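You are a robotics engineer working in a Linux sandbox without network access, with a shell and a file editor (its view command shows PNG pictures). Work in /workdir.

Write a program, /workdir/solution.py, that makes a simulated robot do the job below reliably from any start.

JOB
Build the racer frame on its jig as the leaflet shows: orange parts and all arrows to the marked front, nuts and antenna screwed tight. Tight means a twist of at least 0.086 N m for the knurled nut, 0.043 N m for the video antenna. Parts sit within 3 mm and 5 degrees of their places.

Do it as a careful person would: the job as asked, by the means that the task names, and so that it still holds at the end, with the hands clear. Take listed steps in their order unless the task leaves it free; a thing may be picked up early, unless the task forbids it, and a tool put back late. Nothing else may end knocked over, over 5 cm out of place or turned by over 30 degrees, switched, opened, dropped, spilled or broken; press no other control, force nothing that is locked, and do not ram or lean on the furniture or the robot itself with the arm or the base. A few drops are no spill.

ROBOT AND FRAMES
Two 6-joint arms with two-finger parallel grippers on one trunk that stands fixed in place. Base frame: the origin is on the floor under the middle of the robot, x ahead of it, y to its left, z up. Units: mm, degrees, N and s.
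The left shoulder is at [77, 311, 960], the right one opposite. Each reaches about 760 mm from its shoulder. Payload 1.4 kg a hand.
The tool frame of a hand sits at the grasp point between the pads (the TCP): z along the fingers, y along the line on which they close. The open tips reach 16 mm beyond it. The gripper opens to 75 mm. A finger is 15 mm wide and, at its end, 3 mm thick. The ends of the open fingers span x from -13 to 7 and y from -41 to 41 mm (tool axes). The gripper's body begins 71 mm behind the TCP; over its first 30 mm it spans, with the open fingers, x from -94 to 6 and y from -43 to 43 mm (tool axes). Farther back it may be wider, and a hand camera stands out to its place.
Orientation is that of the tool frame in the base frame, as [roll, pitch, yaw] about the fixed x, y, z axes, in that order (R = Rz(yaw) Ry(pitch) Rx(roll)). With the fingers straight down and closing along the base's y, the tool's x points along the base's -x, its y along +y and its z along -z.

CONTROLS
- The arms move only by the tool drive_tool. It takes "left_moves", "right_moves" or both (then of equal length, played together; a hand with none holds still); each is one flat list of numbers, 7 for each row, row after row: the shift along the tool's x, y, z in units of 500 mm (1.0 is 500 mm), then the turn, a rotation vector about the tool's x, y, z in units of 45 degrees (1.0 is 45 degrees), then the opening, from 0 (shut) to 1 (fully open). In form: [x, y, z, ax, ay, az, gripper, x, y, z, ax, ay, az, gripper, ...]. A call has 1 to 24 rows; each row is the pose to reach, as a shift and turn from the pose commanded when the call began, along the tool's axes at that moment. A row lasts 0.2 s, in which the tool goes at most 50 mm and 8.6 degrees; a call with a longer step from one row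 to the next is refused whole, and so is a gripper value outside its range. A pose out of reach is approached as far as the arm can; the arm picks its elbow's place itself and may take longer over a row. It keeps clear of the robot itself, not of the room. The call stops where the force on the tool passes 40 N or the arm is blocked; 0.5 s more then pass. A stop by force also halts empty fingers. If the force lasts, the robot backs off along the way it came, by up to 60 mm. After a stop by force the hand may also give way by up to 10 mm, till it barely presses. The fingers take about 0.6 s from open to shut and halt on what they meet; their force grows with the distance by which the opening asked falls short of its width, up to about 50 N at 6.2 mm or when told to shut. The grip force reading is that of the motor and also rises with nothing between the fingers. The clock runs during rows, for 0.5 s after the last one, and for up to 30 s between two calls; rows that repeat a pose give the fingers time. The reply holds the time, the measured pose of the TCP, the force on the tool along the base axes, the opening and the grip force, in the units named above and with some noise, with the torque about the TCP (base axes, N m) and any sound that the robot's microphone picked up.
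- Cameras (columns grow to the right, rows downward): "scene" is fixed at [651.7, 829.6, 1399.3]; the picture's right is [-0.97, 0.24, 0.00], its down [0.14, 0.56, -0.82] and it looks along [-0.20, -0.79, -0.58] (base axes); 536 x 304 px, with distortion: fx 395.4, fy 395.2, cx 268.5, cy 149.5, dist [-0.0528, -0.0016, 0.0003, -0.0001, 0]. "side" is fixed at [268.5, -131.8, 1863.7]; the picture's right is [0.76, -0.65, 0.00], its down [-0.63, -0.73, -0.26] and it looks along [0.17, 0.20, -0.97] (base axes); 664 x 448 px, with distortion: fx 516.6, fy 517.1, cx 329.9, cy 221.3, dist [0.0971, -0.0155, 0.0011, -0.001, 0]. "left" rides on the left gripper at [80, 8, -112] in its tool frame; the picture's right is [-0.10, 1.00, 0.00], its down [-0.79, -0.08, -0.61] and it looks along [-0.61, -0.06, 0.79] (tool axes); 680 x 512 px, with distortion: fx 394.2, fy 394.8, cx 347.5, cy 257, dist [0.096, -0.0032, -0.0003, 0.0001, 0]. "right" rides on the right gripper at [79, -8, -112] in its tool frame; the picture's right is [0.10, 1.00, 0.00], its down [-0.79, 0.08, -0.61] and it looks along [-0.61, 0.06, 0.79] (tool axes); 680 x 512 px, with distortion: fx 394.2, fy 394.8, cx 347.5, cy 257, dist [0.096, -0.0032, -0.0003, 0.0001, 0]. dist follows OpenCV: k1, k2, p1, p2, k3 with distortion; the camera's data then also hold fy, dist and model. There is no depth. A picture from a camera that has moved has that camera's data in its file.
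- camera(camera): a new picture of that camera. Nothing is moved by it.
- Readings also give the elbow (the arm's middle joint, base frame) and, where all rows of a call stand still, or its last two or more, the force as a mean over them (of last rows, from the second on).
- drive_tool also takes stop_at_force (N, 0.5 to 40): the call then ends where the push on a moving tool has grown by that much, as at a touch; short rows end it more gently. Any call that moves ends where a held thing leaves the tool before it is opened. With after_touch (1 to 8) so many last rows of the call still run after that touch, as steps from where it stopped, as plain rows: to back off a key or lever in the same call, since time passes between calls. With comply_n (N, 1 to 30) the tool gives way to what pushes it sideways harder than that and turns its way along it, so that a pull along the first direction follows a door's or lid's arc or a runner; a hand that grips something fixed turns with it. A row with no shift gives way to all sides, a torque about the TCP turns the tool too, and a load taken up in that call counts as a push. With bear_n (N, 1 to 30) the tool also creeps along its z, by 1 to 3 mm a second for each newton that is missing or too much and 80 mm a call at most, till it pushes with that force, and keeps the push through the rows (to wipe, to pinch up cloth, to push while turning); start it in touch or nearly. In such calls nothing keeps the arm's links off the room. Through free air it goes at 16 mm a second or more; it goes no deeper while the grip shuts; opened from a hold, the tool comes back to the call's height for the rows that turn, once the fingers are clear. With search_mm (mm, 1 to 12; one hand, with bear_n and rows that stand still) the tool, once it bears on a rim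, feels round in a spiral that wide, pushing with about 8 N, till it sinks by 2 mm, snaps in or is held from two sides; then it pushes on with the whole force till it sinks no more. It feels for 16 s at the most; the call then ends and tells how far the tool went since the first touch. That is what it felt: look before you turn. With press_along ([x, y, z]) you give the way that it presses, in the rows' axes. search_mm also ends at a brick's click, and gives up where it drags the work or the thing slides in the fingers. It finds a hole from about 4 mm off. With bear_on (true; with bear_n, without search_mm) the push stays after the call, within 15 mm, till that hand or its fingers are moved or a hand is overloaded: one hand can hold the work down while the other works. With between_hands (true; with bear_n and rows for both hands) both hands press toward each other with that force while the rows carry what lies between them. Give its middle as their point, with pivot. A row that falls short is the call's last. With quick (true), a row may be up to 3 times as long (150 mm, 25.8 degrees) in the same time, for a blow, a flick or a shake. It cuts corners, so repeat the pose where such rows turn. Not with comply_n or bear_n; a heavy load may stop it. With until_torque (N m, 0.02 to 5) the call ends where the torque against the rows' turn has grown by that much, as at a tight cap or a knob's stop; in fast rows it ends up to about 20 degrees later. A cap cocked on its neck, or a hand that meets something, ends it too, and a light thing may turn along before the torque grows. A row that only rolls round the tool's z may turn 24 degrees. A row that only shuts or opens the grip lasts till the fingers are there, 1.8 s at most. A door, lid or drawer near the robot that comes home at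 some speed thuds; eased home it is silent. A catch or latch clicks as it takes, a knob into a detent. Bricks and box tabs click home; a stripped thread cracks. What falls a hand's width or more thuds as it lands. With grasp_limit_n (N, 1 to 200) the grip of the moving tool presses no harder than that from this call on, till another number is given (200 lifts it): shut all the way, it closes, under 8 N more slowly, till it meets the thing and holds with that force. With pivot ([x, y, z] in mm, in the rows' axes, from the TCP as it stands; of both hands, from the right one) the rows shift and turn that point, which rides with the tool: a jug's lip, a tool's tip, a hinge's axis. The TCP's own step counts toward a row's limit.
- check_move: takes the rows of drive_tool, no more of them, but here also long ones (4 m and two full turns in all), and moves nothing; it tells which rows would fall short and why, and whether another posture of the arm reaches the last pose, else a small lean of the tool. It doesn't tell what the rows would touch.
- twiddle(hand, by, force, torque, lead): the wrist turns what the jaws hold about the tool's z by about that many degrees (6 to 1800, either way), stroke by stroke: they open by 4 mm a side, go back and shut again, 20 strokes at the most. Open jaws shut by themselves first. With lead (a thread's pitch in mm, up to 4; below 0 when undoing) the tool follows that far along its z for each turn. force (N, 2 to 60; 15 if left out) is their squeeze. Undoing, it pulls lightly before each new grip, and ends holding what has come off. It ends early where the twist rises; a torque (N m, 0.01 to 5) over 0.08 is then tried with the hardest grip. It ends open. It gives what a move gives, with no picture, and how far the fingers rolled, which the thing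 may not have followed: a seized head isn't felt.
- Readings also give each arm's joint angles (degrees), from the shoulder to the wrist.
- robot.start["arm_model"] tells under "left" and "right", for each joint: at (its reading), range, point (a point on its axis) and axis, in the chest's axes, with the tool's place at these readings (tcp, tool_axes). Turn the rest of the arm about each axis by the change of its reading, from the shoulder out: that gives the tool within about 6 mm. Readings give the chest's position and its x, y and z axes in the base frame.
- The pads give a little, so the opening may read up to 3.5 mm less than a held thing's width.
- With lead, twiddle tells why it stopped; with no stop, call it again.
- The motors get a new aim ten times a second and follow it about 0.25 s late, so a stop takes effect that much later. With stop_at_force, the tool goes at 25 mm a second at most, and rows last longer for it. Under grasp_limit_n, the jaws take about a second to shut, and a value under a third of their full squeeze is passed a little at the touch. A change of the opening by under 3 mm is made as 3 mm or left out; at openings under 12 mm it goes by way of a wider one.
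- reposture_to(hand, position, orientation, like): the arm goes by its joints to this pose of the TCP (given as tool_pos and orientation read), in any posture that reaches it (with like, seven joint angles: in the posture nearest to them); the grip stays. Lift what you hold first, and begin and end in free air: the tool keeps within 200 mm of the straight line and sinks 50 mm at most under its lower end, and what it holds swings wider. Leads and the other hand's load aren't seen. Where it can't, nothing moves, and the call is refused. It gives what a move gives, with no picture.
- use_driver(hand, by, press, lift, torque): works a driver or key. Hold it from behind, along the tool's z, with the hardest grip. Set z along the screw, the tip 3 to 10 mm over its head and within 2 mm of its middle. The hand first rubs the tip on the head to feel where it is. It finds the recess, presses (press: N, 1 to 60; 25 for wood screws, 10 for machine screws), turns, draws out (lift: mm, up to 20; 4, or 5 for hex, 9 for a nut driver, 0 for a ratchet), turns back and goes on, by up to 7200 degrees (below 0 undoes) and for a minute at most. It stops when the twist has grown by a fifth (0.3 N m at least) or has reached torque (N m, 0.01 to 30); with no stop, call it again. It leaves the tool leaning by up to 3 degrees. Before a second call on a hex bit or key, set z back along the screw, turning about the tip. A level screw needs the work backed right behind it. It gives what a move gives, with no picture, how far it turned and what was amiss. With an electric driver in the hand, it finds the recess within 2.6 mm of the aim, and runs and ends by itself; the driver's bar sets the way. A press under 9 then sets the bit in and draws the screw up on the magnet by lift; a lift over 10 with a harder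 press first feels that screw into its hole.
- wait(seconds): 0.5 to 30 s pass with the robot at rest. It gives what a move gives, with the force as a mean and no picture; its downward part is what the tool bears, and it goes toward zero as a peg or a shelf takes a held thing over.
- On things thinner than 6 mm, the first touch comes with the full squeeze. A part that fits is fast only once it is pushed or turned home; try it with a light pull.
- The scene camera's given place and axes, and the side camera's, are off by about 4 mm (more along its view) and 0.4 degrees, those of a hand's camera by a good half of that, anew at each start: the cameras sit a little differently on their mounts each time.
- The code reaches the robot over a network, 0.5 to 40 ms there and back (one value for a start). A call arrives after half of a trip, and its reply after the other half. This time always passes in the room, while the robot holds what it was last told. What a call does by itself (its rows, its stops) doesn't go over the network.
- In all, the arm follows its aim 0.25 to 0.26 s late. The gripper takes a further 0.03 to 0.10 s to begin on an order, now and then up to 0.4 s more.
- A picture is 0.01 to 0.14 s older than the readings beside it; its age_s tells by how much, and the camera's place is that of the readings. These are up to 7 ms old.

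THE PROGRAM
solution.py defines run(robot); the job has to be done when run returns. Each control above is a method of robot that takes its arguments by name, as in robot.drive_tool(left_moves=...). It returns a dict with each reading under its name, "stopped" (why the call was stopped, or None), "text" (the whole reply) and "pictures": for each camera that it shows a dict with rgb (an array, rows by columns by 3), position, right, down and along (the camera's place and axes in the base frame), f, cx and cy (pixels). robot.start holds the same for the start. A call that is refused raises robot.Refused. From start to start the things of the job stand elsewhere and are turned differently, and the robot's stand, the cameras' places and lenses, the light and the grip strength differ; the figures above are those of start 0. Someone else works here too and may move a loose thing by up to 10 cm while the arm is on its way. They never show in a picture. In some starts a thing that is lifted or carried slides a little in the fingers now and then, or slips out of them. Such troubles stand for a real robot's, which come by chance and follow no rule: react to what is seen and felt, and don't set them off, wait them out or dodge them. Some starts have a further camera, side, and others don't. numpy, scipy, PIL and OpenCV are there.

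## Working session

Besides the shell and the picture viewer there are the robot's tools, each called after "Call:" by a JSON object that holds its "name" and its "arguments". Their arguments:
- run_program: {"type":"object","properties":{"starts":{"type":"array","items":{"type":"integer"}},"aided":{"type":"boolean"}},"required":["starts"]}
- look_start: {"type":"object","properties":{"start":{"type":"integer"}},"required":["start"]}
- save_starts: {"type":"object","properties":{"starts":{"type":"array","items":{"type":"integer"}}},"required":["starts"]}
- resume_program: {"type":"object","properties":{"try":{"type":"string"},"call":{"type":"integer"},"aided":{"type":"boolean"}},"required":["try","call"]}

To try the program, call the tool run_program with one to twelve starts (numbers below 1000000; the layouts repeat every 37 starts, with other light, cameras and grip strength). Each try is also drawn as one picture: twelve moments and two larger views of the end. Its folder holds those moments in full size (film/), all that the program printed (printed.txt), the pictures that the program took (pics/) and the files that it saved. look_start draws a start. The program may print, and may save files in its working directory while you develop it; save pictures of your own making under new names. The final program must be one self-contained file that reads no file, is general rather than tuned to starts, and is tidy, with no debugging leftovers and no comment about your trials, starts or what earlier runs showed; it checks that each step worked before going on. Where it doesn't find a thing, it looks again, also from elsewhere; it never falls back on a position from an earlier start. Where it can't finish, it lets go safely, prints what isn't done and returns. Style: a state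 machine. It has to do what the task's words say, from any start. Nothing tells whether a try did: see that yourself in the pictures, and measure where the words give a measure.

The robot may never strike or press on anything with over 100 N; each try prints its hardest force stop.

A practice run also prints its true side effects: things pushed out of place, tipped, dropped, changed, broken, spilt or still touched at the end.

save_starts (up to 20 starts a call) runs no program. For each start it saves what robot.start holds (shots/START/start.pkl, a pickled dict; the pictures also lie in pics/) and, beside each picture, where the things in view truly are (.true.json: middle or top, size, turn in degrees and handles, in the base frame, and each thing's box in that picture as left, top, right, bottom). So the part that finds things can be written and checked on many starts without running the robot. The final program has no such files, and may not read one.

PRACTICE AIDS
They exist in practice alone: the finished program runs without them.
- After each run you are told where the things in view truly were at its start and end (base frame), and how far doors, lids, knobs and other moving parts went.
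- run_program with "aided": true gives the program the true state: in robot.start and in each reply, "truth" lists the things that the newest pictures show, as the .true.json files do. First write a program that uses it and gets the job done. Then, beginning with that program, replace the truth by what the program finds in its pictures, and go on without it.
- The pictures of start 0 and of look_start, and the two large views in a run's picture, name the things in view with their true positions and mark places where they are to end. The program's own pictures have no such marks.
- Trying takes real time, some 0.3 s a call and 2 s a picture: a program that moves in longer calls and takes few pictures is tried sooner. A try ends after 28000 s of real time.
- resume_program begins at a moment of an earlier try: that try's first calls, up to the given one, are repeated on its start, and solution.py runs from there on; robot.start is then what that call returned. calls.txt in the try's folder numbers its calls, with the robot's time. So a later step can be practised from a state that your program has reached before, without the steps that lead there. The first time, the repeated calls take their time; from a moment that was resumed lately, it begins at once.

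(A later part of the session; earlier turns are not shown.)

```bash
cd /workdir; cat src/80_job.py dev/hook.py dev/build.py dev/m.py dev/rp.py dev/cfg.json dev/fake.py
```

```text
# ---------------------------------------------------------------- the job

def seat_of_motor(x, y):
    return shift(80 * x, 80 * y, 20) @ turn(z=math.degrees(math.atan2(y, x)))


STEPS = ([("blue", seat_of_motor(1, y)) for y in (-1, 1)] + [("orange", seat_of_motor(-1, y)) for y in (-1, 1)]
         + [("clamp", shift(z=25)), ("speed", shift(z=27)), ("flight", shift(z=35)),
            ("tail", shift(OUTER, 0, 20)), ("cage", shift(-OUTER, 0, 20)), ("top", shift(z=51))]
         + [("nut", shift(x * OUTER, y * OUTER, 53)) for x in (1, -1) for y in (1, -1)]
         + [("antenna", shift(OUTER + STUD[0], 0, 51.6))])
SURVEY = [(1, 0, 0), (1, 0, -250), (1, -160, -270), (0, 0, 0), (0, -10, 230), (0, -140, 60)]


class Builder:
    """The job as a state machine: each state does one thing and returns the next state."""

    def __init__(self, robot):
        self.world = World(robot)
        self.steps = list(STEPS)
        self.thing = self.move = None
        self.troubles = self.searches = 0

    def run(self, state):
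        while state:
            checkpoint(self, state)  #D
            try:
                state = state()
            except Trouble as trouble:
                note('TROUBLE', trouble)  #D
                self.troubles += 1
                state = self.recover if self.troubles < 6 else None

    def view(self, arm, x, y, distance=300, wanted=None):
        tool = viewpoint(arm, (x, y, 0), distance)
        if tool is not None:
            travel(self.world, arm, tool, OPEN)
            self.world.look(arm, wanted)

    def survey(self):
        for side, x, y in SURVEY:
            self.view(self.world.arms[side], x, y)
        return self.choose

    def choose(self):
        """Plans the next carry."""
        if not self.steps:
            return self.finish
        world, (key, seat) = self.world, self.steps[0]
        free = [t for t in world.things if t.kind is world.kinds[key] and t.goal is None]
        known = [t for t in free if t.holder] or [t for t in free if t is self.thing and t.lying] or [t for t in free if t.lying]
        if not known:
            self.thing = free[0]
            return self.search
        plans = [(plan(world, thing, world.frame.T @ seat), thing) for thing in known[:2]]
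        plans = [(move, thing) for move, thing in plans if move]
        if not plans:
            raise Trouble(f"there is no way to bring the {known[0].kind.name} to its place")
        self.move, self.thing = min(plans, key=lambda p: p[0].cost)
        tell_plan(self)  #D
        if self.thing.lying:
            return self.fetch
        return self.mount if self.move.station.seat else self.put_down

    def search(self):
        side, x, y = SURVEY[self.searches % len(SURVEY)]
        self.searches += 1
        if self.searches > 12:
            return None
        self.view(self.world.arms[side], x + RNG.uniform(-40, 40), y + RNG.uniform(-40, 40), 240, self.thing)
        return self.choose

    def fetch(self):
        if reach_for(self.world, self.thing, self.move):
            grip(self.world, self.move.arm, self.thing, self.thing.kind.widths[self.move.grasp])
        return self.choose

    def put_down(self):
        set_down(self.world, self.thing, self.move)
        return self.choose

    def mount(self):
        world, thing, arm = self.world, self.thing, self.move.arm
        seat = inv(world.frame.T) @ self.move.place
        thread_on(world, thing, seat, self.move.detail)
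        let_go(world, arm, thing.width + 5, world.frame.T @ seat)
        thing.goal = seat
        rise(arm, entry_height(thing, seat)[0] + 10)
        world.disturb()
        world.look(arm, thing)
        note('SEATED', thing.kind.name, twist(inv(world.frame.T @ seat) @ thing.T) * [1, 1, 1, 57, 57, 57], 'frame', twist(world.frame.T) * [1, 1, 1, 57, 57, 57])  #D
        self.steps.pop(0)
        self.troubles = 0
        return self.choose

    def recover(self):
        for arm in self.world.arms:
            if arm.tool[2, 3] < 100:
                rise(arm, 40)
                self.world.look(arm)
        return self.choose

    def finish(self):
        for arm in self.world.arms:
            park(self.world, arm)


def run(robot):
    builder = Builder(robot)
    builder.run(builder.survey)
import pickle,os,time,json,traceback
class Spy:
    def __init__(s,robot): s.r=robot;s.start=robot.start;s.Refused=robot.Refused;s.truth=None;s.all={}
    def __getattr__(s,name):
        f=getattr(s.r,name)
        def call(**k):
            r=f(**k);NOTE['calls']+=1;NOTE['t']=r.get('t',NOTE['t'])
            if r.get('truth') and name=='camera': 
                s.truth=r['truth']
                for t in s.truth:
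                    s.all={k:v for k,v in s.all.items() if not(v['name']==t['name'] and (t['name'][:3] not in('ora','blu','knu') or norm(np.array(v['centre'])-t['centre'])<12))};s.all[t['name'],tuple(t['centre'])]=t
            if name not in('camera','drive_tool') or r.get('stopped') or 'sound' in r.get('text','') or 'hear' in r.get('text',''): note('  REPLY',name,' | '.join(l for l in r.get('text','').split('\n') if not l.startswith(('left_','right_','chest','t:')))[:500])
            if name=='camera' and CFG.get('raw',1): RAW['pic']=r['pictures'][k['camera']]
            return r
        return call
RAW={}
CFG=json.load(open('/workdir/dev/cfg.json'))
class P(pickle.Pickler):
    def persistent_id(s,o):
        if isinstance(o,Spy) or type(o).__name__=='NoRobot': return ('robot',)
        if isinstance(o,type) and globals().get(o.__name__) is o: return ('cls',o.__name__)
        if isinstance(o,Kind) and o.name!='bottom plate': return ('kind',o.name)
        if isinstance(o,Station): return ('none',)
class U(pickle.Unpickler):
    def persistent_load(s,p):
        if p[0]=='robot': return s.robot
        if p[0]=='cls': return globals()[p[1]]
        if p[0]=='none': return None
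        return [k for k in s.kinds.values() if k.name==p[1]][0]
def load_state(path,robot):
    u=U(open(path,'rb'));u.robot=robot;u.kinds=all_kinds();return u.load()
def checkpoint(builder,state):
    note('STATE',state.__name__,'wall',round(time.time()-T0),'cpu',round(time.process_time()))
    if state.__name__ in CFG.get('keep',('choose','screw')): P(open(f"ck{NOTE['calls']:04d}.pkl",'wb')).dump((builder,state.__name__,FILM['n']))
    if NOTE['calls']>CFG.get('max_calls',1e9) or len(STEPS)-len(builder.steps)>=CFG.get('max_steps',99) or os.path.exists('stop') or os.path.exists('/workdir/stop') or time.time()-T0>CFG.get('max_wall',1e9): raise KeyboardInterrupt
_look=World.look
def look(self,arm,wanted=None):
    if CFG.get('raw',1):
        import io;b=io.BytesIO();P(b).dump((self,arm,wanted))
    n=FILM['n'];out=_look(self,arm,wanted)
    if CFG.get('raw',1):
        pic=dict(RAW['pic']);pic['rgb']=cv2.imencode('.png',pic['rgb'])[1];import zlib
        pickle.dump((zlib.compress(b.getvalue(),1),pic,self.robot.truth),open(f'l{n:03d}.pkl','wb'))
    return out
World.look=look
def run(robot):
    global T0;T0=time.time()
    spy=Spy(robot);NOTE['file']=open('log.txt','w');FILM['dir']='.'
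    try:
        if robot.start.get('t',0)>0:
            path=CFG['resume'];builder,name,FILM['n']=load_state(path,spy);NOTE['calls']=int(path[-8:-4]);state=getattr(builder,name)
        else: builder=Builder(spy);state=builder.survey
        if 'prepare' in globals(): state=prepare(builder,state) or state
        builder.run(state)
    except KeyboardInterrupt: print('halted')
    except Exception: note(traceback.format_exc());print(traceback.format_exc()[-600:])
    note('END');print('steps left',len(builder.steps))
def trace(arm,aims):
    with open('trace.txt','a') as f: f.write(json.dumps([NOTE['calls'],arm.hand,[backward(a)[0].round(6).tolist() for a in [arm.aim]+list(aims)],backward(arm.read)[0].round(6).tolist(),arm.force.tolist(),arm.torque.tolist(),NOTE['t'],arm.held is not None])+'\n')
TK={'orange motor arm':((-44,0,20),0),'blue motor arm':((-44,0,20),0),'arm clamp':((0,0,1),90),'top plate':((0,0,2),90),'speed controller':((0,0,4),90),'flight controller':((0,0,4),90),'knurled nut':((0,0,5),0),'camera cage':((-19.7,0,15.3),90),'tail mount':((18.2,0,19.4),90),'video antenna':((0,0,27),90),'bottom plate':((0,0,40),90)}
def truth_report(world,truth,org):
    out=[]
    for th in world.lying():
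        c,yaw=TK[th.kind.name];p=apply(th.T,c);ts=[t for t in truth or [] if t['name']==th.kind.name]
        if ts:
            t=min(ts,key=lambda t:norm(np.array(t['centre'])-org-p));d=p-(np.array(t['centre'])-org)
            out.append(f"{th.kind.name[:6]} {d[0]:.1f},{d[1]:.1f},{d[2]:.1f}"+(f",{wrap((heading(th.T)-t['yaw']-yaw)*360/th.kind.twin)*th.kind.twin/360:.0f}d" if th.kind.twin else '')+(f" tilt{t['tilt']}/{lean(th.T):.0f}" if t['tilt'] or lean(th.T)>2 else ''))
    return '; '.join(out)
_choose=Builder.choose
def choose(self):
    st=int(os.getcwd().split('start')[1])%37
    org=np.array(json.load(open('/workdir/dev/origins.json'))[st])
    if self.world.robot.truth: note('TRUTH',truth_report(self.world,list(self.world.robot.all.values()),org),'| missing',[t.kind.name for t in self.world.missing()])
    if CFG.get('survey_only'): raise KeyboardInterrupt
    return _choose(self)
Builder.choose=choose
import glob,sys
src=''.join(open(f).read() for f in sorted(glob.glob('/workdir/src/*.py')))
hooks=open('/workdir/dev/note.py').read()
open('/workdir/dev/sol.py','w').write(src+hooks)
if sys.argv[1:]==['final']:
    open('/workdir/solution.py','w').write(''.join(l for l in src.splitlines(True) if not l.rstrip().endswith('#D')))
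elif len(sys.argv)>1:
    open('/workdir/solution.py','w').write(src+hooks+''.join('\n\n'+open(f'/workdir/dev/{n}.py').read() for n in sys.argv[1:]))
import sys,cv2,numpy as np,glob
# usage: m.py rundir cols scale idx[:x0,y0,x1,y1]...
run=glob.glob(f'/workdir/runs/{sys.argv[1]}*')[0];cols=int(sys.argv[2]);sc=float(sys.argv[3]);ims=[];crop=None
for a in sys.argv[4:]:
    if ':' in a: a,c=a.split(':');crop=list(map(int,c.split(','))) if c else None
    im=cv2.imread(f'{run}/f{int(a):03d}.jpg')
    if crop: im=im[crop[1]:crop[3],crop[0]:crop[2]]
    im=cv2.resize(im,None,fx=sc,fy=sc,interpolation=cv2.INTER_CUBIC if sc>1 else cv2.INTER_AREA)
    if crop: cv2.putText(im,a,(3,14),0,.5,(0,255,255))
    ims.append(im)
H=max(i.shape[0] for i in ims);W=max(i.shape[1] for i in ims)
ims=[cv2.copyMakeBorder(i,0,H-i.shape[0],0,W-i.shape[1],0) for i in ims]
while len(ims)%cols: ims.append(ims[0]*0)
cv2.imwrite('/workdir/view/m.png',np.vstack([np.hstack(ims[i:i+cols]) for i in range(0,len(ims),cols)]))
"""replay of saved looks"""
import sys,glob,pickle,io,zlib,types,os,time
import numpy as np
src=open('/workdir/dev/sol.py').read()+open('/workdir/dev/hook.py').read().replace('World.look=look','').replace('def checkpoint','def _checkpoint')
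exec(compile(src,'sol','exec'),globals())
from rect0 import origin
_K=all_kinds()
class NoRobot:
    def camera(s,camera): return {'pictures':{camera:s.pic}}
def rundir(r): return glob.glob(f'/workdir/runs/{r}*')[0]
def load_look(r,n):
    b,pic,truth=pickle.load(open(f'{rundir(r)}/l{n:03d}.pkl','rb'));pic['rgb']=cv2.imdecode(pic['rgb'],1)
    u=U(io.BytesIO(zlib.decompress(b)));u.robot=NoRobot();u.robot.pic=pic;u.robot.truth=truth;u.kinds=_K
    w,arm,wanted=u.load();w.board=board_shape();return w,arm,wanted
def load_ck(r,n):
    u=U(open(f'{rundir(r)}/ck{n:04d}.pkl','rb'));u.robot=NoRobot();u.kinds=_K;return u.load()[0]
{"max_steps":4,"max_wall":1000}
from ba import *
import sol;sol.NOTE['print']=0
class R: pass
KEY={'orange motor arm':'orange','blue motor arm':'blue','arm clamp':'clamp','top plate':'top','speed controller':'speed','flight controller':'flight','knurled nut':'nut','camera cage':'cage','tail mount':'tail','video antenna':'antenna'}
_k=all_kinds();sol.all_kinds=lambda:_k
def fake_world(s):
    r=R();r.start=pickle.load(open(f'/workdir/shots/{s}/start.pkl','rb'));o=origin(s)+[0,0,741]
    sol.find_board=lambda r:pose(o);w=World(r)
    for t in truth_things(s):
        if t['name'] not in KEY: continue
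        kind=w.kinds[KEY[t['name']]];e,c,yaw=KINDS[t['name']];th=[x for x in w.things if x.kind is kind and x.T is None]
        if not th: continue
        rest=kind.rests[1 if t['tilt']>60 else 0];c=np.array(c,float)
        T=pose(np.array(t['centre'])-o)@turn(z=t['yaw']+yaw)@pose(R=rest[:3,:3])@pose(-c)
        low=apply(T,kind.cloud)[:,2].min();lv=min([0,-11,support(apply(T,kind.cloud))],key=lambda z:abs(z-low))
        th[0].T=raised(T,lv-low);th[0].cov=spread(.3,.3)
    return w
def tdesc(T):
    y=T[:3,1];yaw=np.degrees(np.arctan2(-y[0],y[1]));f=np.array([np.cos(yaw*DEG),np.sin(yaw*DEG),0]);return f'y{yaw:.0f}t{np.degrees(np.arctan2(T[:3,2]@f,-T[2,2])):.0f}'
if __name__=='__main__':
  for s in map(int,sys.argv[1:]):
    w=fake_world(s);print('start',s,origin(s)[:2],[t.kind.name for t in w.missing()]);t0=time.time()
    for key,seat in STEPS:
        c=[t for t in w.things if t.kind is w.kinds[key] and t.goal is None and t.T is not None]
        if not c: continue
        th=c[0];out=''
        for n in range(5):
            m=plan(w,th,seat)
            if m is None: out+=' NONE';break
            G=th.kind.grasps[m.grasp];out+=f" [{m.cost:.1f} {m.arm.hand[0]} w{th.kind.widths[m.grasp]:.0f} {tdesc(m.tool)}>{tdesc(m.place@G)} "+(f"rel{m.detail}]" if m.station.seat else f"@{m.place[0,3]:.0f},{m.place[1,3]:.0f}]")
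            th.T=m.place
            if m.station.seat: break
        th.T=seat;th.goal=seat;print(f'  {key:7}',out)
    print('  time',round(time.time()-t0))
```

View /workdir/start0/pics/000_scene.png

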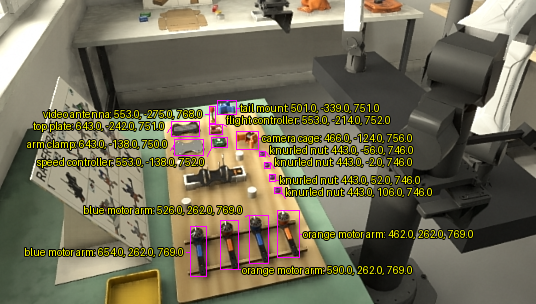

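```bash
cd /workdir; cat dev/note.py dev/tools.py; ls runs/012_start16 | head -80; grep -n "STATE\|PLAN\|SEATED\|TROUBLE\|engaged" runs/012_start16/log.txt | head -50
```

```text
np.set_printoptions(precision=2,suppress=True,linewidth=200)
NOTE={'file':None,'t':0,'calls':0}
def note(*a):
    s=' '.join(f'{x:.2f}' if isinstance(x,float) else str(x) for x in a)
    if NOTE['file']: NOTE['file'].write(f"[{NOTE['calls']} {NOTE['t']:.0f}] {s}\n");NOTE['file'].flush()
    elif NOTE.get('print',1): print(s)
FILM={'n':0,'dir':None}
def film(view,guesses,arm,world):
    if not FILM['dir']: return
    im=cv2.resize(view.rgb[...,::-1],None,fx=1.5,fy=1.5,interpolation=cv2.INTER_CUBIC)
    for g in guesses:
        col=(255,255,0) if g.share>.55 else (0,255,255) if g.share>.36 else (255,0,255)
        for u,w in ((view.project(apply(g.seen,g.edges[:,:3]))+.5)*1.5).astype(int):
            if 0<=u<im.shape[1] and 0<=w<im.shape[0]: im[w,u]=col
    im=np.ascontiguousarray(im[::-1,::-1]);cv2.putText(im,f"{FILM['n']} call {NOTE['calls']} {arm.hand}",(3,16),0,.55,(0,255,255))
    cv2.imwrite(f"{FILM['dir']}/f{FILM['n']:03d}.jpg",im,[1,92]);note('  film',FILM['n']);FILM['n']+=1
def checkpoint(builder,state): pass
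def tdesc(T):
    y=T[:3,1];yaw=np.degrees(np.arctan2(-y[0],y[1]));f=np.array([np.cos(yaw*DEG),np.sin(yaw*DEG),0]);return f'y{yaw:.0f}t{np.degrees(np.arctan2(T[:3,2]@f,-T[2,2])):.0f}'
def tell_plan(b):
    m,th=b.move,b.thing;G=inv(th.T) if th.holder else th.kind.grasps[m.grasp]
    note('PLAN',th.kind.name,f"cost {m.cost:.1f} {m.arm.hand} G{G[:3,3].round(1)} "+(tdesc(m.tool)+f' open {m.opening}' if m.tool is not None else 'held')+f" > {tdesc(m.place@G)} "+(f"seat rel {m.detail}" if m.station.seat else f"@{m.place[0,3]:.0f},{m.place[1,3]:.0f}"))
def trace(arm,aims): pass
import pickle,glob,json,sys,time,os
sys.path.insert(0,'/workdir/dev')
from sol import *
np.set_printoptions(precision=2,suppress=True,linewidth=200)
from rect0 import origin
def tool_of(read,h): return pose(read[h+'_tool_pos'])@turn(*read[h+'_orientation'])
def load(run,i):
    v=pickle.load(open(glob.glob(f'/workdir/runs/{run}*/v{i:03d}.pkl')[0],'rb'))
    v['start']=int(glob.glob(f'/workdir/runs/{run}*')[0].split('start')[1])%37
    v['W']=pose(origin(v['start'])+[0,0,741]); v['tool']=tool_of(v['read'],v['cam']); v['w']=v['read'][v['cam']+'_gripper_width']
    return v
def draw(view,items,sc=1,crop=None,flip=True):
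    im=cv2.resize(view.rgb[...,::-1],None,fx=sc,fy=sc,interpolation=cv2.INTER_CUBIC)
    for edges,T,col in items:
        for u,w in (view.project(apply(T,edges[:,:3]))+.5)*sc-.5:
            if 0<=u<im.shape[1]-1 and 0<=w<im.shape[0]-1:
                if sc>=3: cv2.circle(im,(int(u*8),int(w*8)),8,col,-1,cv2.LINE_AA,3)
                else: im[int(w+.5),int(u+.5)]=col
    if crop is not None:
        x0,y0,x1,y1=(int(max(0,c*sc)) for c in crop); im=im[y0:y1,x0:x1]
    return np.ascontiguousarray(im[::-1,::-1] if flip else im)
def montage(ims,cols,name='m'):
    H=max(i.shape[0] for i in ims);W=max(i.shape[1] for i in ims)
    ims=[cv2.copyMakeBorder(i,0,H-i.shape[0],0,W-i.shape[1],0) for i in ims]
    while len(ims)%cols: ims.append(ims[0]*0)
    cv2.imwrite(f'/workdir/view/{name}.png',np.vstack([np.hstack(ims[i:i+cols]) for i in range(0,len(ims),cols)]))
def ortho(view,T,xr,yr,res=8,grid=5):
    """plane z=0 of T; picture x right = plane x, up = plane y"""
    xs=np.arange(xr[0],xr[1],1/res);ys=np.arange(yr[1],yr[0],-1/res);X,Y=np.meshgrid(xs,ys)
    uv=view.project(apply(T,np.stack([X,Y,X*0],-1))).astype(np.float32)
    im=cv2.remap(view.rgb[...,::-1].copy(),uv,None,cv2.INTER_CUBIC)
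    im=(255*(im/255.)**0.75).astype(np.uint8)
    for x in range(int(np.ceil(xr[0]/grid))*grid,int(xr[1]),grid):
        for y in range(int(np.ceil(yr[0]/grid))*grid,int(yr[1]),grid):
            p=(int(round((x-xr[0])*res)),int(round((yr[1]-y)*res)))
            cv2.circle(im,p,2 if x%(2*grid)==0 and y%(2*grid)==0 else 1,(255,255,0) if x and y else (255,0,255),-1)
        if x%(2*grid)==0: cv2.putText(im,str(x),(int((x-xr[0])*res)-6,10),0,.35,(0,255,255))
    for y in range(int(np.ceil(yr[0]/grid))*grid,int(yr[1]),grid):
        if y%(2*grid)==0: cv2.putText(im,str(y),(0,int((yr[1]-y)*res)+3),0,.35,(0,255,255))
    return im
def fingers_at(F,Tt,w): return [(F[0],Tt@shift(y=w/2)),(F[1],Tt@shift(y=-w/2))]
calls.txt
ck0015.pkl
ck0025.pkl
ck0074.pkl
ck0086.pkl
ck0121.pkl
ck0135.pkl
ck0239.pkl
f000.jpg
f001.jpg
f002.jpg
f003.jpg
f004.jpg
f005.jpg
f006.jpg
f007.jpg
f008.jpg
f009.jpg
f010.jpg
f011.jpg
f012.jpg
f013.jpg
f014.jpg
f015.jpg
f016.jpg
f017.jpg
f018.jpg
f019.jpg
f020.jpg
f021.jpg
f022.jpg
f023.jpg
f024.jpg
f025.jpg
f026.jpg
f027.jpg
f028.jpg
f029.jpg
f030.jpg
f031.jpg
f032.jpg
f033.jpg
f034.jpg
f035.jpg
f036.jpg
f037.jpg
f038.jpg
f039.jpg
f040.jpg
f041.jpg
f042.jpg
f043.jpg
f044.jpg
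f045.jpg
f046.jpg
f047.jpg
f048.jpg
f049.jpg
f050.jpg
f051.jpg
f052.jpg
f053.jpg
f054.jpg
f055.jpg
f056.jpg
f057.jpg
f058.jpg
f059.jpg
f060.jpg
f061.jpg
f062.jpg
f063.jpg
f064.jpg
f065.jpg
f066.jpg
f067.jpg
f068.jpg
f069.jpg
f070.jpg
f071.jpg
2:[0 0] STATE survey wall 3 cpu 3
48:[15 37] STATE choose wall 72 cpu 14
50:[15 37] PLAN blue motor arm cost 1.3 left G[-44.4   0.   13.4] y-90t30 open 25.4 > y-45t30 seat rel 0.0
51:[15 37] STATE fetch wall 73 cpu 15
67:[25 53] STATE choose wall 110 cpu 17
69:[25 53] PLAN blue motor arm cost 0.7 left G[-42.9   0.1  13.1] held > y-45t30 seat rel 0.0
70:[25 53] STATE mount wall 110 cpu 17
110:[52 78] not engaged
137:[74 97] SEATED blue motor arm [ 1.55 -2.21  0.3   2.31  0.25 -5.1 ] frame [-0.31  0.09  0.01  0.15 -0.4   0.21]
138:[74 97] STATE choose wall 241 cpu 21
140:[74 97] PLAN blue motor arm cost 1.2 left G[-42.3   0.   13.6] y-92t20 open 25.4 > y45t18 seat rel 0.0
141:[74 97] STATE fetch wall 241 cpu 21
159:[86 113] STATE choose wall 274 cpu 22
161:[86 113] PLAN blue motor arm cost 0.6 left G[-41.5   0.   10.5] held > y46t20 seat rel 0.0
162:[86 113] STATE mount wall 274 cpu 22
205:[121 147] SEATED blue motor arm [-1.36  0.27  0.11 -0.18  1.11 -0.32] frame [-0.27  0.34 -0.15 -0.01 -0.59 -0.29]
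206:[121 147] STATE choose wall 365 cpu 24
208:[121 147] PLAN orange motor arm cost 0.9 left G[-42.3   0.   13.6] y-90t18 open 25.4 > y-135t18 seat rel 0.0
209:[121 147] STATE fetch wall 366 cpu 25
228:[135 167] STATE choose wall 403 cpu 26
230:[135 167] PLAN orange motor arm cost 0.4 left G[-39.6  -0.2  12.2] held > y-135t18 seat rel 0.0
231:[135 167] STATE mount wall 403 cpu 27
267:[158 189] not engaged
306:[186 212] not engaged
340:[209 231] not engaged
355:[219 239] not engaged
384:[237 253] not engaged
385:[237 253] TROUBLE the orange motor arm does not go onto its pins
386:[237 253] STATE recover wall 745 cpu 36
389:[239 255] STATE choose wall 753 cpu 37
391:[239 255] PLAN orange motor arm cost 0.5 left G[-39.7  -0.3  11. ] held > y-135t20 seat rel 0.0
392:[239 255] STATE mount wall 753 cpu 37
422:[256 267] not engaged
454:[277 284] not engaged
485:[297 300] not engaged
513:[314 313] not engaged
540:[330 325] not engaged
541:[330 325] TROUBLE the orange motor arm does not go onto its pins
542:[330 325] STATE recover wall 1035 cpu 47
```

```bash
cd /workdir; cat dev/x_ctl2.py; cat dev/x_ctl.py; ls runs/013_start0; cat runs/013_start0/log.txt | head -70; ls view
```

```text
def run(robot):
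    import pickle,os
    st=robot.start;h='right';f=open('log.txt','w');np.set_printoptions(precision=2,suppress=True,linewidth=220,sign=' ',floatmode='fixed')
    S=pose(st['chest position'],np.array(st['chest axes']).T)@shift(60,-300,0)
    cur={'aim':inv(S)@tool_reading(st,h),'q':None}
    def drive(qs,tag,**kw):
        Ts=[forward(q)[0] for q in qs];rows=[]
        for T in Ts:
            d=twist(inv(cur['aim'])@T);rows+=list(d[:3]/500)+list(d[3:]/DEG/45)+[1.0]
        r=robot.drive_tool(right_moves=[float(v) for v in rows],**kw);cur['aim']=Ts[-1];return rep(r,tag)
    def rep(r,tag):
        T=inv(S)@tool_reading(r,h);q=backward(T)[0];qa=backward(cur['aim'])[0]
        if cur['q'] is not None: print(f'{tag:9}','dq',(q-cur['q'])/DEG,'err',(q-qa)/DEG,'dp',T[:3,3]-cur['T'][:3,3],'perr',T[:3,3]-cur['aim'][:3,3],file=f,flush=True)
        cur['q']=q;cur['T']=T;return q
    def line(a,b,n): return [a+(b-a)*(i+1)/n for i in range(n)]
    q=backward(cur['aim'])[0];s=int(os.getcwd().split('start')[1])
    T0=hand_pose((540,0,-70),-10,28);q0=backward(T0)[0];drive(line(q,q0,22),'go');E=np.eye(6)*DEG
    if s==0:
        for i in range(4): drive([q0],'hold')
        for i in range(2): rep(robot.wait(seconds=1),'wait')
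        for j in range(5):
            for a in (.5,1.5,.5,0):
                drive([q0+a*E[j]],f'j{j+1} {a}');drive([q0+a*E[j]],' hold')
    else:
        up=lambda mm:backward(shift(z=mm)@T0)[0]
        for k in range(4):
            for mode in ('v1','v3','j2'):
                drive([up(14),up(8),up(3),q0,q0],'top');drive([q0],' hold')
                drive({'v1':[up(-7)],'v3':line(q0,up(-7),3),'j2':[q0+.75*E[1]]}[mode],mode);drive([backward(cur['aim'])[0]],' hold')
def run(robot):
    import pickle
    st=robot.start;h='right';log=[]
    S=pose(st['chest position'],np.array(st['chest axes']).T)@shift(60,-300,0)
    cur={'aim':inv(S)@tool_reading(st,h)}
    def drive(qs,tag,**kw):
        Ts=[forward(q)[0] for q in qs];rows=[]
        for T in Ts:
            d=twist(inv(cur['aim'])@T);rows+=list(d[:3]/500)+list(d[3:]/DEG/45)+[1.0]
        r=robot.drive_tool(right_moves=[float(v) for v in rows],**kw);cur['aim']=Ts[-1]
        q=backward(inv(S)@tool_reading(r,h))[0];log.append((tag,np.array(qs),q,r['t'],r['stopped'],r[h+'_force']));return q
    def line(a,b,n): return [a+(b-a)*(i+1)/n for i in range(n)]
    rng=np.random.default_rng(1)
    q=backward(cur['aim'])[0]
    first=st['left_tool_pos'][1]>300 and st['right_tool_pos'][1]<-300
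    for r,tilt in ([(420,10),(560,32)] if first else [(500,20),(620,44)]):
        T0=turn(z=-5)@hand_pose((r,0,-90),-10,tilt);q0,room=backward(T0);print(room)
        n=22;drive(line(q,q0,n),'go');q=q0
        up=lambda mm:backward(shift(z=mm)@T0)[0]-q0
        for k in range(7):
            for mode in ('dither','dither2','approach'):
                away=rng.normal(0,1,6)*DEG;q1=q0+rng.normal(0,.15,6)*DEG
                if mode=='dither':
                    amp=np.array([.6,1.2,1.2,1.2,.6,.6])*DEG*np.array([1,1,-1,1,1,1])
                    drive([q0+away,q0+away]+[q1+amp*a for a in(1,-.85,.7,-.58,.46,-.34,.22,-.1,0)],mode)
                elif mode=='dither2':
                    amp=np.array([.9,2,2,2,1,1])*DEG*np.array([1,1,-1,1,1,1])
                    drive([q0+away,q0+away]+[q1+amp*(-1)**i*(1-i/16) for i in range(17)],mode)
                else:
                    back=up(10)+np.array([.7,0,0,0,.8,.8])*DEG
                    drive([q0+away,q0+away,q1+back,q1+back]+line(q1+back,q1,4),mode)
                if k<4:
                    for j in (1,2): drive(line(q1+up(3-3*j),q1+up(-3*j),2),mode+' down')
            q=log[-1][1][-1]
        drive([q0],'rest')
        for k in range(3):
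            log.append(('wait',None,backward(inv(S)@tool_reading(robot.wait(seconds=.5),h))[0],0,0,0))
        q=q0
        for k in range(30):
            q=q+np.array([.06,.06,-.1,.1,.1,.1])*DEG*(1 if k<15 else -1)*1.2;drive([q],'creep')
    pickle.dump(log,open('log.pkl','wb'))
calls.txt
film
film.png
log.txt
pics
printed.txt
solution.py
hold      dq [ 0.00 -0.00 -0.04  0.04  0.00  0.00] err [-0.03  0.12 -0.40  0.39 -0.03  0.09] dp [ 0.00  0.00  0.20] perr [-0.02 -0.44  0.70]
hold      dq [-0.00  0.03 -0.05  0.02  0.00  0.00] err [-0.03  0.15 -0.45  0.41 -0.03  0.09] dp [ 0.10 -0.00  0.00] perr [ 0.08 -0.44  0.70]
hold      dq [ 0.00  0.00  0.00  0.00  0.00  0.00] err [-0.03  0.15 -0.45  0.41 -0.03  0.09] dp [ 0.00  0.00  0.00] perr [ 0.08 -0.44  0.70]
hold      dq [ 0.00 -0.00 -0.02  0.02  0.00  0.00] err [-0.03  0.15 -0.47  0.43 -0.03  0.09] dp [ 0.00  0.00  0.10] perr [ 0.08 -0.44  0.80]
wait      dq [ 0.00  0.00  0.00  0.00  0.00  0.00] err [-0.03  0.15 -0.47  0.43 -0.03  0.09] dp [ 0.00  0.00  0.00] perr [ 0.08 -0.44  0.80]
wait      dq [-0.05  0.09 -0.33  0.12  0.11  0.05] err [-0.08  0.23 -0.80  0.55  0.07  0.14] dp [ 0.80 -0.20  0.90] perr [ 0.88 -0.64  1.70]
j1 0.5    dq [ 0.42 -0.13  0.36 -0.42 -0.09 -0.09] err [-0.16  0.10 -0.43  0.13 -0.02  0.05] dp [ 0.30  3.80 -0.30] perr [ 1.20 -1.55  1.40]
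 hold     dq [ 0.00 -0.03  0.07 -0.05 -0.00 -0.00] err [-0.16  0.07 -0.36  0.09 -0.02  0.05] dp [-0.10  0.00 -0.10] perr [ 1.10 -1.55  1.30]
j1 1.5    dq [ 1.03  0.07 -0.19  0.02 -0.03 -0.02] err [-0.13  0.14 -0.55  0.11 -0.05  0.03] dp [ 0.50  9.70  0.40] perr [ 1.77 -1.28  1.70]
 hold     dq [ 0.09  0.13 -0.20  0.16  0.02  0.00] err [-0.04  0.27 -0.75  0.27 -0.03  0.03] dp [ 0.00  0.90 -0.30] perr [ 1.77 -0.38  1.40]
j1 0.5    dq [-0.91 -0.11  0.28 -0.08  0.07  0.09] err [ 0.05  0.16 -0.47  0.19  0.04  0.12] dp [-0.60 -8.50 -0.50] perr [ 1.00  0.55  0.90]
 hold     dq [ 0.01  0.11 -0.10  0.11 -0.04 -0.11] err [ 0.07  0.27 -0.57  0.30  0.01  0.01] dp [-0.10  0.10 -0.50] perr [ 0.90  0.65  0.40]
j1 0      dq [-0.55 -0.13  0.30 -0.17  0.03  0.05] err [ 0.01  0.14 -0.27  0.13  0.03  0.06] dp [-0.40 -5.20 -0.30] perr [ 0.48  0.16  0.10]
 hold     dq [ 0.04  0.15 -0.25  0.22 -0.10 -0.04] err [ 0.05  0.29 -0.52  0.35 -0.07  0.01] dp [ 0.00  0.10 -0.20] perr [ 0.48  0.26 -0.10]
j2 0.5    dq [-0.01  0.27  0.33 -0.11  0.13  0.06] err [ 0.04  0.06 -0.19  0.23  0.07  0.07] dp [-1.30  0.20 -4.20] perr [-0.19  0.47  0.23]
 hold     dq [ 0.00 -0.00 -0.04  0.04  0.00  0.00] err [ 0.04  0.06 -0.23  0.27  0.07  0.07] dp [ 0.00  0.00  0.20] perr [-0.19  0.47  0.43]
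j2 1.5    dq [ 0.09  0.34  0.74 -0.67 -0.03 -0.03] err [ 0.13 -0.61  0.51 -0.40  0.04  0.04] dp [-1.00  0.80 -6.40] perr [ 0.19  1.29  3.09]
 hold     dq [-0.17 -0.12  0.25 -0.04  0.05  0.05] err [-0.04 -0.73  0.77 -0.44  0.08  0.10] dp [-0.80 -1.50 -0.30] perr [-0.61 -0.21  2.79]
j2 0.5    dq [ 0.05 -0.13 -0.34  0.39 -0.14 -0.04] err [ 0.01  0.15  0.43 -0.05 -0.05  0.06] dp [ 0.10  0.10  2.60] perr [-1.89 -0.13 -3.67]
 hold     dq [ 0.00  0.00  0.02 -0.02  0.00  0.00] err [ 0.01  0.15  0.45 -0.07 -0.05  0.06] dp [ 0.00  0.00 -0.10] perr [-1.89 -0.13 -3.77]
j2 0      dq [-0.00 -0.74  0.49 -0.28  0.17 -0.04] err [ 0.01 -0.09  0.93 -0.35  0.11  0.02] dp [ 0.00  0.50  4.30] perr [-2.52  0.36 -4.00]
 hold     dq [-0.01 -0.12  0.18 -0.16 -0.01  0.01] err [ 0.00 -0.22  1.11 -0.51  0.10  0.03] dp [-0.00 -0.10  0.30] perr [-2.52  0.26 -3.70]
j3 0.5    dq [ 0.12 -0.16  0.17 -0.01 -0.01 -0.02] err [ 0.12 -0.37  0.78 -0.51  0.09  0.01] dp [-0.50  1.10  0.50] perr [-0.85  1.39 -0.38]
 hold     dq [-0.10  0.11 -0.19  0.16  0.06  0.08] err [ 0.02 -0.26  0.59 -0.35  0.15  0.09] dp [-0.00 -0.80 -0.20] perr [-0.85  0.59 -0.58]
j3 1.5    dq [ 0.09  0.01  0.70  0.15 -0.21  0.03] err [ 0.11 -0.25  0.29 -0.20 -0.06  0.12] dp [-3.70  0.10 -4.10] perr [-0.13  0.75  0.91]
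 hold     dq [-0.03 -0.13  0.18 -0.16 -0.00  0.03] err [ 0.08 -0.38  0.47 -0.36 -0.06  0.16] dp [-0.00 -0.30  0.30] perr [-0.13  0.45  1.21]
j3 0.5    dq [-0.16  0.37 -1.40  0.40  0.14 -0.07] err [-0.08 -0.01  0.07  0.04  0.07  0.09] dp [ 4.10 -1.00  4.00] perr [-0.45 -0.61 -0.38]
 hold     dq [ 0.09  0.07  0.01  0.01  0.06  0.09] err [ 0.01  0.06  0.08  0.05  0.14  0.17] dp [-0.20  1.00 -0.70] perr [-0.65  0.39 -1.08]
j3 0      dq [-0.07  0.05 -0.93  0.38 -0.10  0.01] err [-0.05  0.11 -0.35  0.43  0.04  0.19] dp [ 2.40 -0.90  4.30] perr [-0.42 -0.54  0.40]
 hold     dq [ 0.11  0.04  0.00 -0.04 -0.00 -0.01] err [ 0.05  0.15 -0.34  0.39  0.04  0.18] dp [ 0.10  1.00 -0.30] perr [-0.32  0.46  0.10]
j4 0.5    dq [ 0.17 -0.23  0.62  0.23 -0.07 -0.38] err [ 0.22 -0.08  0.28  0.12 -0.03 -0.20] dp [-3.30  1.60 -1.70] perr [-1.58  2.09 -0.97]
 hold     dq [-0.14 -0.09 -0.13  0.02 -0.01  0.05] err [ 0.08 -0.17  0.15  0.14 -0.04 -0.14] dp [ 0.60 -1.40  1.50] perr [-0.98  0.69  0.53]
j4 1.5    dq [ 0.10  0.00  0.19  0.58 -0.33  0.02] err [ 0.18 -0.17  0.33 -0.28 -0.37 -0.12] dp [-3.20 -0.10 -1.70] perr [-0.09  0.65  0.03]
 hold     dq [-0.01 -0.03  0.06 -0.03  0.00  0.01] err [ 0.17 -0.20  0.39 -0.30 -0.37 -0.11] dp [-0.10 -0.10  0.00] perr [-0.19  0.55  0.03]
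j4 0.5    dq [-0.07  0.14 -0.47 -0.32  0.24 -0.06] err [ 0.09 -0.06 -0.08  0.37 -0.13 -0.17] dp [ 3.20  0.10  1.70] perr [-1.08  0.59  0.53]
 hold     dq [-0.01 -0.03  0.06 -0.03  0.01  0.01] err [ 0.08 -0.09 -0.03  0.35 -0.13 -0.16] dp [-0.10 -0.10  0.00] perr [-1.18  0.49  0.53]
j4 0      dq [ 0.13  0.22 -0.34 -0.27 -0.08  0.01] err [ 0.21  0.13 -0.37  0.58 -0.21 -0.15] dp [ 2.30  1.00  0.30] perr [-0.92  1.46  0.20]
 hold     dq [-0.11 -0.03  0.06 -0.03  0.00  0.01] err [ 0.10  0.10 -0.31  0.55 -0.20 -0.14] dp [-0.10 -1.00  0.00] perr [-1.02  0.46  0.20]
j5 0.5    dq [-0.19 -0.15  0.23 -0.32  0.86  0.19] err [-0.08 -0.06 -0.08  0.23  0.15  0.05] dp [ 0.50  0.60  0.40] perr [-0.53 -0.39  0.65]
 hold     dq [ 0.07  0.00  0.09 -0.07 -0.13 -0.06] err [-0.02 -0.06  0.01  0.16  0.02 -0.02] dp [-0.10  0.30 -0.40] perr [-0.63 -0.09  0.25]
j5 1.5    dq [-0.05 -0.02  0.15 -0.18  0.88 -0.04] err [-0.07 -0.08  0.16 -0.02 -0.09 -0.06] dp [ 0.10  2.10 -0.50] perr [-0.52 -0.90 -0.18]
 hold     dq [ 0.13 -0.01  0.03 -0.01 -0.07  0.06] err [ 0.06 -0.09  0.20 -0.03 -0.16  0.00] dp [-0.10  1.00 -0.10] perr [-0.62  0.10 -0.28]
j5 0.5    dq [-0.06  0.11 -0.17  0.25 -0.54 -0.14] err [ 0.01  0.02  0.02  0.22  0.30 -0.14] dp [-0.40 -2.00 -0.30] perr [-1.03  1.01 -0.65]
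 hold     dq [ 0.01 -0.00 -0.02  0.02 -0.01 -0.01] err [ 0.02  0.02  0.00  0.25  0.29 -0.15] dp [ 0.00  0.10  0.10] perr [-1.03  1.11 -0.55]
j5 0      dq [-0.06  0.03  0.01 -0.05 -0.54  0.14] err [-0.04  0.05  0.01  0.20  0.25 -0.01] dp [ 0.10 -2.20 -0.20] perr [-0.92  0.36 -0.80]
 hold     dq [-0.00 -0.13  0.23 -0.21  0.03  0.10] err [-0.04 -0.08  0.24 -0.01  0.28  0.09] dp [ 0.00  0.00  0.10] perr [-0.92  0.36 -0.70]
m.png
m2.png
```

```bash
cd /workdir; python3 dev/m.py 012_start16 2 0.8 14 16 25 27; sed -n 70,137p runs/012_start16/log.txt | cut -c1-210
```

```text
[25 53] STATE mount wall 110 cpu 17
[25 53]   route left to [ 49.82 -49.91  89.93] spare 1.05 height 89.93 rows 19
[26 58]   off [-2.36  2.69 -1.5 ] [ 0.16  0.49 -0.17] worst 3.58 trim [-1.32  0.25 -1.17 -0.07  0.21 -0.04] F [-0.6  1.3 -0.5]
[27 58] look left board 0.79 245 moved [-1.21 -1.23  0.08  0.1  -0.05 -0.02] botto:0.81/1.0/110 arm c:0.79/1.0/384 top p:0.74/0.9/539 speed:0.78/0.7/405 fligh:0.79/0.6/417 video:0.87/0.5/83 blue :0.62/0.9/290
[27 58]   film 10
[28 60]   off [-2.13  1.64 -1.24] [0.12 0.56 0.12] worst 2.69 trim [-0.73 -0.43 -0.8  -0.11  0.09  0.01] F [-1.1  0.  -0.6]
[29 61]   off [ 0.45 -0.06 -1.45] [-0.06  0.04  0.17] worst 0.47 trim [ 0.63 -1.6   0.31 -0.19 -0.3  -0.08] F [ 0.  -0.3 -0.3]
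[30 62]   off [ 0.08  0.24 -0.12] [-0.13 -0.03  0.17] worst 0.28 trim [ 0.63 -1.6   0.31 -0.19 -0.3  -0.08] F [-0.5 -0.8 -0.3]
[31 62] look left board 0.80 234 moved [-0.23 -0.09  0.22  0.05 -0.01  0.04] botto:0.87/1.0/133 arm c:0.78/1.0/394 top p:0.74/0.9/540 speed:0.75/0.8/294 fligh:0.79/0.7/345 video:0.79/0.7/68 blue :0.64/0.9/290
[31 62]   film 11
[31 62]   off [-0.07 -0.83  0.24] [0.06 0.12 0.29] worst 0.86 trim [ 0.63 -1.6   0.31 -0.19 -0.3  -0.08] F [-0.5 -0.8 -0.3]
[32 63]   off [ 0.23  0.65 -0.25] [ 0.1  -0.01  0.06] worst 0.69 trim [ 0.63 -1.6   0.31 -0.19 -0.3  -0.08] F [ 0.6  0.  -1.3]
[33 64]   off [ 0.23  0.75 -0.35] [ 0.1  -0.01  0.06] worst 0.79 trim [ 0.46 -2.05  0.51 -0.26 -0.29 -0.12] F [-0.9  0.  -1.8]
[34 65]   off [ 0.33  0.64 -0.05] [ 0.1  -0.01  0.06] worst 0.73 trim [ 0.28 -2.58  0.79 -0.33 -0.28 -0.15] F [-0.9 -0.6 -0.5]
[35 66]   off [ 0.2  -0.52  0.75] [ 0.03 -0.08 -0.04] worst 0.56 trim [ 0.04 -3.03  0.86 -0.4  -0.27 -0.19] F [-1.6 -0.2 -0.8]
[36 66] look left board 0.82 231 moved [ 0.16 -0.01  0.04  0.02  0.   -0.  ] botto:0.89/1.0/129 arm c:0.80/1.0/394 top p:0.75/0.9/540 speed:0.77/0.8/308 fligh:0.79/0.6/354 video:0.80/0.6/71 blue :0.64/0.9/290
[36 66]   film 12
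[36 66]   off [ 0.06 -1.73  1.09] [ 0.2   0.04 -0.13] worst 1.74 trim [ 0.04 -3.03  0.86 -0.4  -0.27 -0.19] F [-1.6 -0.2 -0.8]
[37 67]   off [ 0.18 -1.06  0.99] [ 0.15 -0.04 -0.12] worst 1.08 trim [ 0.04 -3.03  0.86 -0.4  -0.27 -0.19] F [ 0.7 -0.6 -0.4]
[38 68]   off [-0.6  -0.11 -2.23] [ 0.1   0.15 -0.02] worst 0.61 trim [-0.04 -2.23  0.2  -0.51 -0.25 -0.11] F [-0.3  0.5 -1.3]
[39 69]   off [-0.99 -0.5  -1.93] [ 0.1   0.14 -0.02] worst 1.11 trim [ 0.36 -2.13  1.85 -0.58 -0.35 -0.1 ] F [-0.8  0.5 -0.9]
[40 70]   off [ 0.56  1.18 -0.24] [0.17 0.21 0.18] worst 1.34 trim [ 1.03 -1.76  3.29 -0.65 -0.45 -0.08] F [-0.6  1.2  0. ]
[41 71]   off [-0.69 -0.18 -1.92] [-0.16  0.14 -0.22] worst 0.75 trim [ 0.55 -2.62  3.59 -0.77 -0.6  -0.21] F [ 1.1 -0.1  0.1]
[42 72]   off [-0.45  0.12 -1.7 ] [ 0.09  0.02 -0.07] worst 0.47 trim [ 1.08 -2.45  4.93 -0.66 -0.7  -0.06] F [ 0.2 -0.5  0.5]
[43 72] look left board 0.83 236 moved [-0.6   0.64 -0.26 -0.04 -0.05 -0.04] botto:0.87/1.0/136 arm c:0.81/1.0/394 top p:0.72/0.9/540 speed:0.76/0.8/306 fligh:0.79/0.7/350 video:0.81/0.6/71 blue :0.65/0.9/290
[43 72]   film 13
[43 72]   off [-1.11 -1.3  -1.84] [ 0.19  0.13 -0.19] worst 1.74 trim [ 1.42 -2.49  6.16 -0.72 -0.71 -0.01] F [ 0.2 -0.5  0.5]
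[44 73]   off [-0.79  0.27 -1.55] [ 0.07  0.08 -0.13] worst 0.85 trim [ 1.42 -2.49  6.16 -0.72 -0.71 -0.01] F [-0.9  0.2 -0.6]
[45 74]   off [0.16 0.08 0.76] [-0.    0.01 -0.03] worst 0.18 trim [ 2.   -2.62  7.29 -0.77 -0.77  0.08] F [-0.7 -0.1 -0.7]
[46 74] look left board 0.82 233 moved [ 0.32  1.19  0.12 -0.05 -0.01 -0.09] botto:0.85/1.0/132 arm c:0.79/1.0/394 top p:0.73/0.9/540 speed:0.79/0.8/304 fligh:0.78/0.7/349 video:0.80/0.6/70 blue :0.63/0.9/290
[46 74]   film 14
[46 74]   off [-0.53 -1.95  1.29] [ 0.09  0.13 -0.22] worst 2.05 trim [ 2.   -2.62  7.29 -0.77 -0.77  0.08] F [-0.7 -0.1 -0.7]
[47 75]   off [ 0.81 -1.32  2.91] [-0.08 -0.1  -0.18] worst 1.55 trim [ 2.   -2.62  7.29 -0.77 -0.77  0.08] F [ 0.1  0.5 -0.7]
[48 76]   off [-0.62 -1.43  2.62] [-0.08 -0.1  -0.28] worst 1.60 trim [ 1.79 -2.21  7.29 -0.77 -0.77  0.08] F [ 1.8 -2.2 -1. ]
[49 77]   off [ 0.53 -0.52  3.35] [-0.15 -0.17 -0.18] worst 0.74 trim [ 2.03 -1.74  7.29 -0.77 -0.77  0.08] F [ 1.  -0.4  0.6]
[50 78]   off [ 1.08 -1.08  4.89] [-0.37 -0.38 -0.18] worst 1.53 trim [ 1.91 -1.57  7.29 -0.77 -0.77  0.08] F [ 0.7 -0.4  0.7]
[51 78]   off [ 1.97 -1.4   6.58] [-0.73 -0.75  0.22] worst 2.42 trim [ 1.63 -1.25  7.29 -0.77 -0.77  0.08] F [ 0.   0.4 -0.5]
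[52 78] look left board 0.81 225 moved [-0.01  1.16 -0.25 -0.08  0.05 -0.08] botto:0.75/0.9/130 arm c:0.80/1.0/394 top p:0.72/0.8/540 speed:0.78/0.8/278 fligh:0.78/0.6/323 video:0.81/0.6/65 blue :0.65/0.9/290
[52 78]   film 15
[52 78]   off [ 0.87 -2.9   0.25] [-1.18 -0.58 -0.76] worst 3.09 trim [ 1.63 -1.25  7.29 -0.77 -0.77  0.08] F [ 0.   0.4 -0.5]
[52 78] not engaged
[53 80]   off [-1.84  1.04 -1.16] [-0.23  0.07 -0.24] worst 2.13 trim [ 1.63 -1.25  7.29 -0.77 -0.77  0.08] F [-1.7  0.5 -1.6]
[54 82]   off [ 0.67 -0.74  6.75] [-0.19 -0.25 -0.19] worst 1.00 trim [ 3.   -1.93  8.05 -0.61 -0.81  0.25] F [0.6 0.5 0.3]
[55 82]   off [ 1.57 -0.87  4.21] [-0.34 -0.54  0.16] worst 1.80 trim [ 2.63 -1.37  3.17 -0.48 -0.64  0.38] F [ 0.6 -0.6  0.6]
[56 84]   off [0.33 0.28 0.5 ] [0.16 0.08 0.21] worst 0.46 trim [ 1.57 -0.88 -0.08 -0.24 -0.27  0.27] F [-0.4  0.8 -0.6]
[57 84] look left board 0.81 227 moved [ 0.15 -0.92  0.44  0.15 -0.01  0.09] botto:0.83/1.0/134 arm c:0.81/1.0/391 top p:0.73/0.9/540 speed:0.82/0.8/282 fligh:0.78/0.7/313 video:0.82/0.7/62 blue :0.64/0.9/290
[57 84]   film 16
[57 84]   off [ 0.53 -0.23  1.58] [0.45 0.11 0.92] worst 0.64 trim [ 1.57 -0.88 -0.08 -0.24 -0.27  0.27] F [-0.4  0.8 -0.6]
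[58 85]   off [ 0.78 -0.91  0.93] [-0.04  0.02  0.39] worst 1.20 trim [ 1.57 -0.88 -0.08 -0.24 -0.27  0.27] F [ 0.1 -0.1  0.6]
[59 85]   off [ 0.46 -0.76  0.75] [-0.11 -0.06  0.49] worst 0.91 trim [ 1.27 -0.67 -0.08 -0.24 -0.27  0.27] F [-0.6 -0.2  0.7]
[60 86]   off [ 1.7  -1.33  2.09] [-0.32 -0.27  0.49] worst 2.17 trim [ 1.07 -0.52 -0.08 -0.24 -0.27  0.27] F [-1.1  0.6  0.1]
[61 87]   off [ 1.7  -4.11  3.6 ] [-0.95 -0.75  0.14] worst 4.46 trim [ 0.5  -0.21 -0.08 -0.24 -0.27  0.27] F [ 1.9 -1.1  1.9]
[62 88]   off [ 1.69 -2.09  3.01] [-0.88 -0.69  0.34] worst 2.69 trim [ 0.03  0.93 -0.08 -0.24 -0.27  0.27] F [ 1.  -1.6  0.4]
[63 88] look left board 0.81 233 moved [ 0.22  0.1   0.13 -0.08  0.05  0.01] botto:0.43/0.9/144 arm c:0.80/1.0/394 top p:0.73/0.9/540 speed:0.75/0.8/274 fligh:0.76/0.6/305 video:0.91/0.7/61 blue :0.61/0.9/289
[63 88]   film 17
[63 88]   off [ 2.14 -2.72 -3.05] [-1.08 -0.44 -0.26] worst 3.46 trim [-0.48  1.45 -0.08 -0.24 -0.27  0.27] F [ 1.  -1.6  0.4]
[64 89]   off [-0.49  1.99  1.32] [-0.22 -0.17  0.19] worst 2.06 trim [-0.48  1.45 -0.08 -0.24 -0.27  0.27] F [1.3 0.4 0.3]
[65 90]   off [-0.27  1.8   1.63] [-0.22 -0.17  0.19] worst 1.84 trim [-0.35  0.81 -0.08 -0.24 -0.27  0.27] F [-0.1 -0.4  0.3]
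[66 90]   off [0.31 1.21 3.17] [-0.37 -0.3   0.09] worst 1.26 trim [-0.28  0.22 -0.08 -0.24 -0.27  0.27] F [ 0.  -0.2 -0.5]
[67 91]   off [-0.    1.26  1.67] [-0.16 -0.23  0.14] worst 1.28 trim [-0.37 -0.18 -0.08 -0.24 -0.27  0.27] F [ 2.1 -1.1 -0.4]
[68 92]   off [0.12 1.07 1.68] [-0.16 -0.23  0.14] worst 1.09 trim [-0.37 -0.59 -0.08 -0.24 -0.27  0.27] F [-0.2  1.6  0.5]
[69 93]   off [-0.06  0.58  1.69] [-0.17 -0.23  0.14] worst 0.60 trim [-0.41 -0.94 -0.08 -0.24 -0.27  0.27] F [-0.7  0.7  0.6]
[70 93]   off [ 1.93 -1.19  5.31] [-0.6  -0.78  0.19] worst 2.27 trim [-0.4  -1.15 -0.08 -0.24 -0.27  0.27] F [-1.8  0.9  1.5]
[71 93] look left board 0.73 223 moved [-0.06 -1.8   0.58  0.18  0.02  0.07] botto:0.24/0.7/348 arm c:0.78/1.0/366 top p:0.74/0.8/540 speed:0.47/0.7/230 fligh:0.57/0.6/230 video:0.78/0.7/34 blue :0.58/0.9/239
[71 93]   film 18
[74 97] look left board 0.77 219 moved [-0.68  0.18 -0.31  0.06 -0.09  0.04] botto:0.84/1.0/113 blue :0.55/0.9/368 arm c:0.82/1.0/391 top p:0.75/0.9/540 speed:0.82/0.8/287 fligh:0.81/0.7/349 video:0.83/0.6/67
[74 97]   film 19
[74 97] SEATED blue motor arm [ 1.55 -2.21  0.3   2.31  0.25 -5.1 ] frame [-0.31  0.09  0.01  0.15 -0.4   0.21]
```

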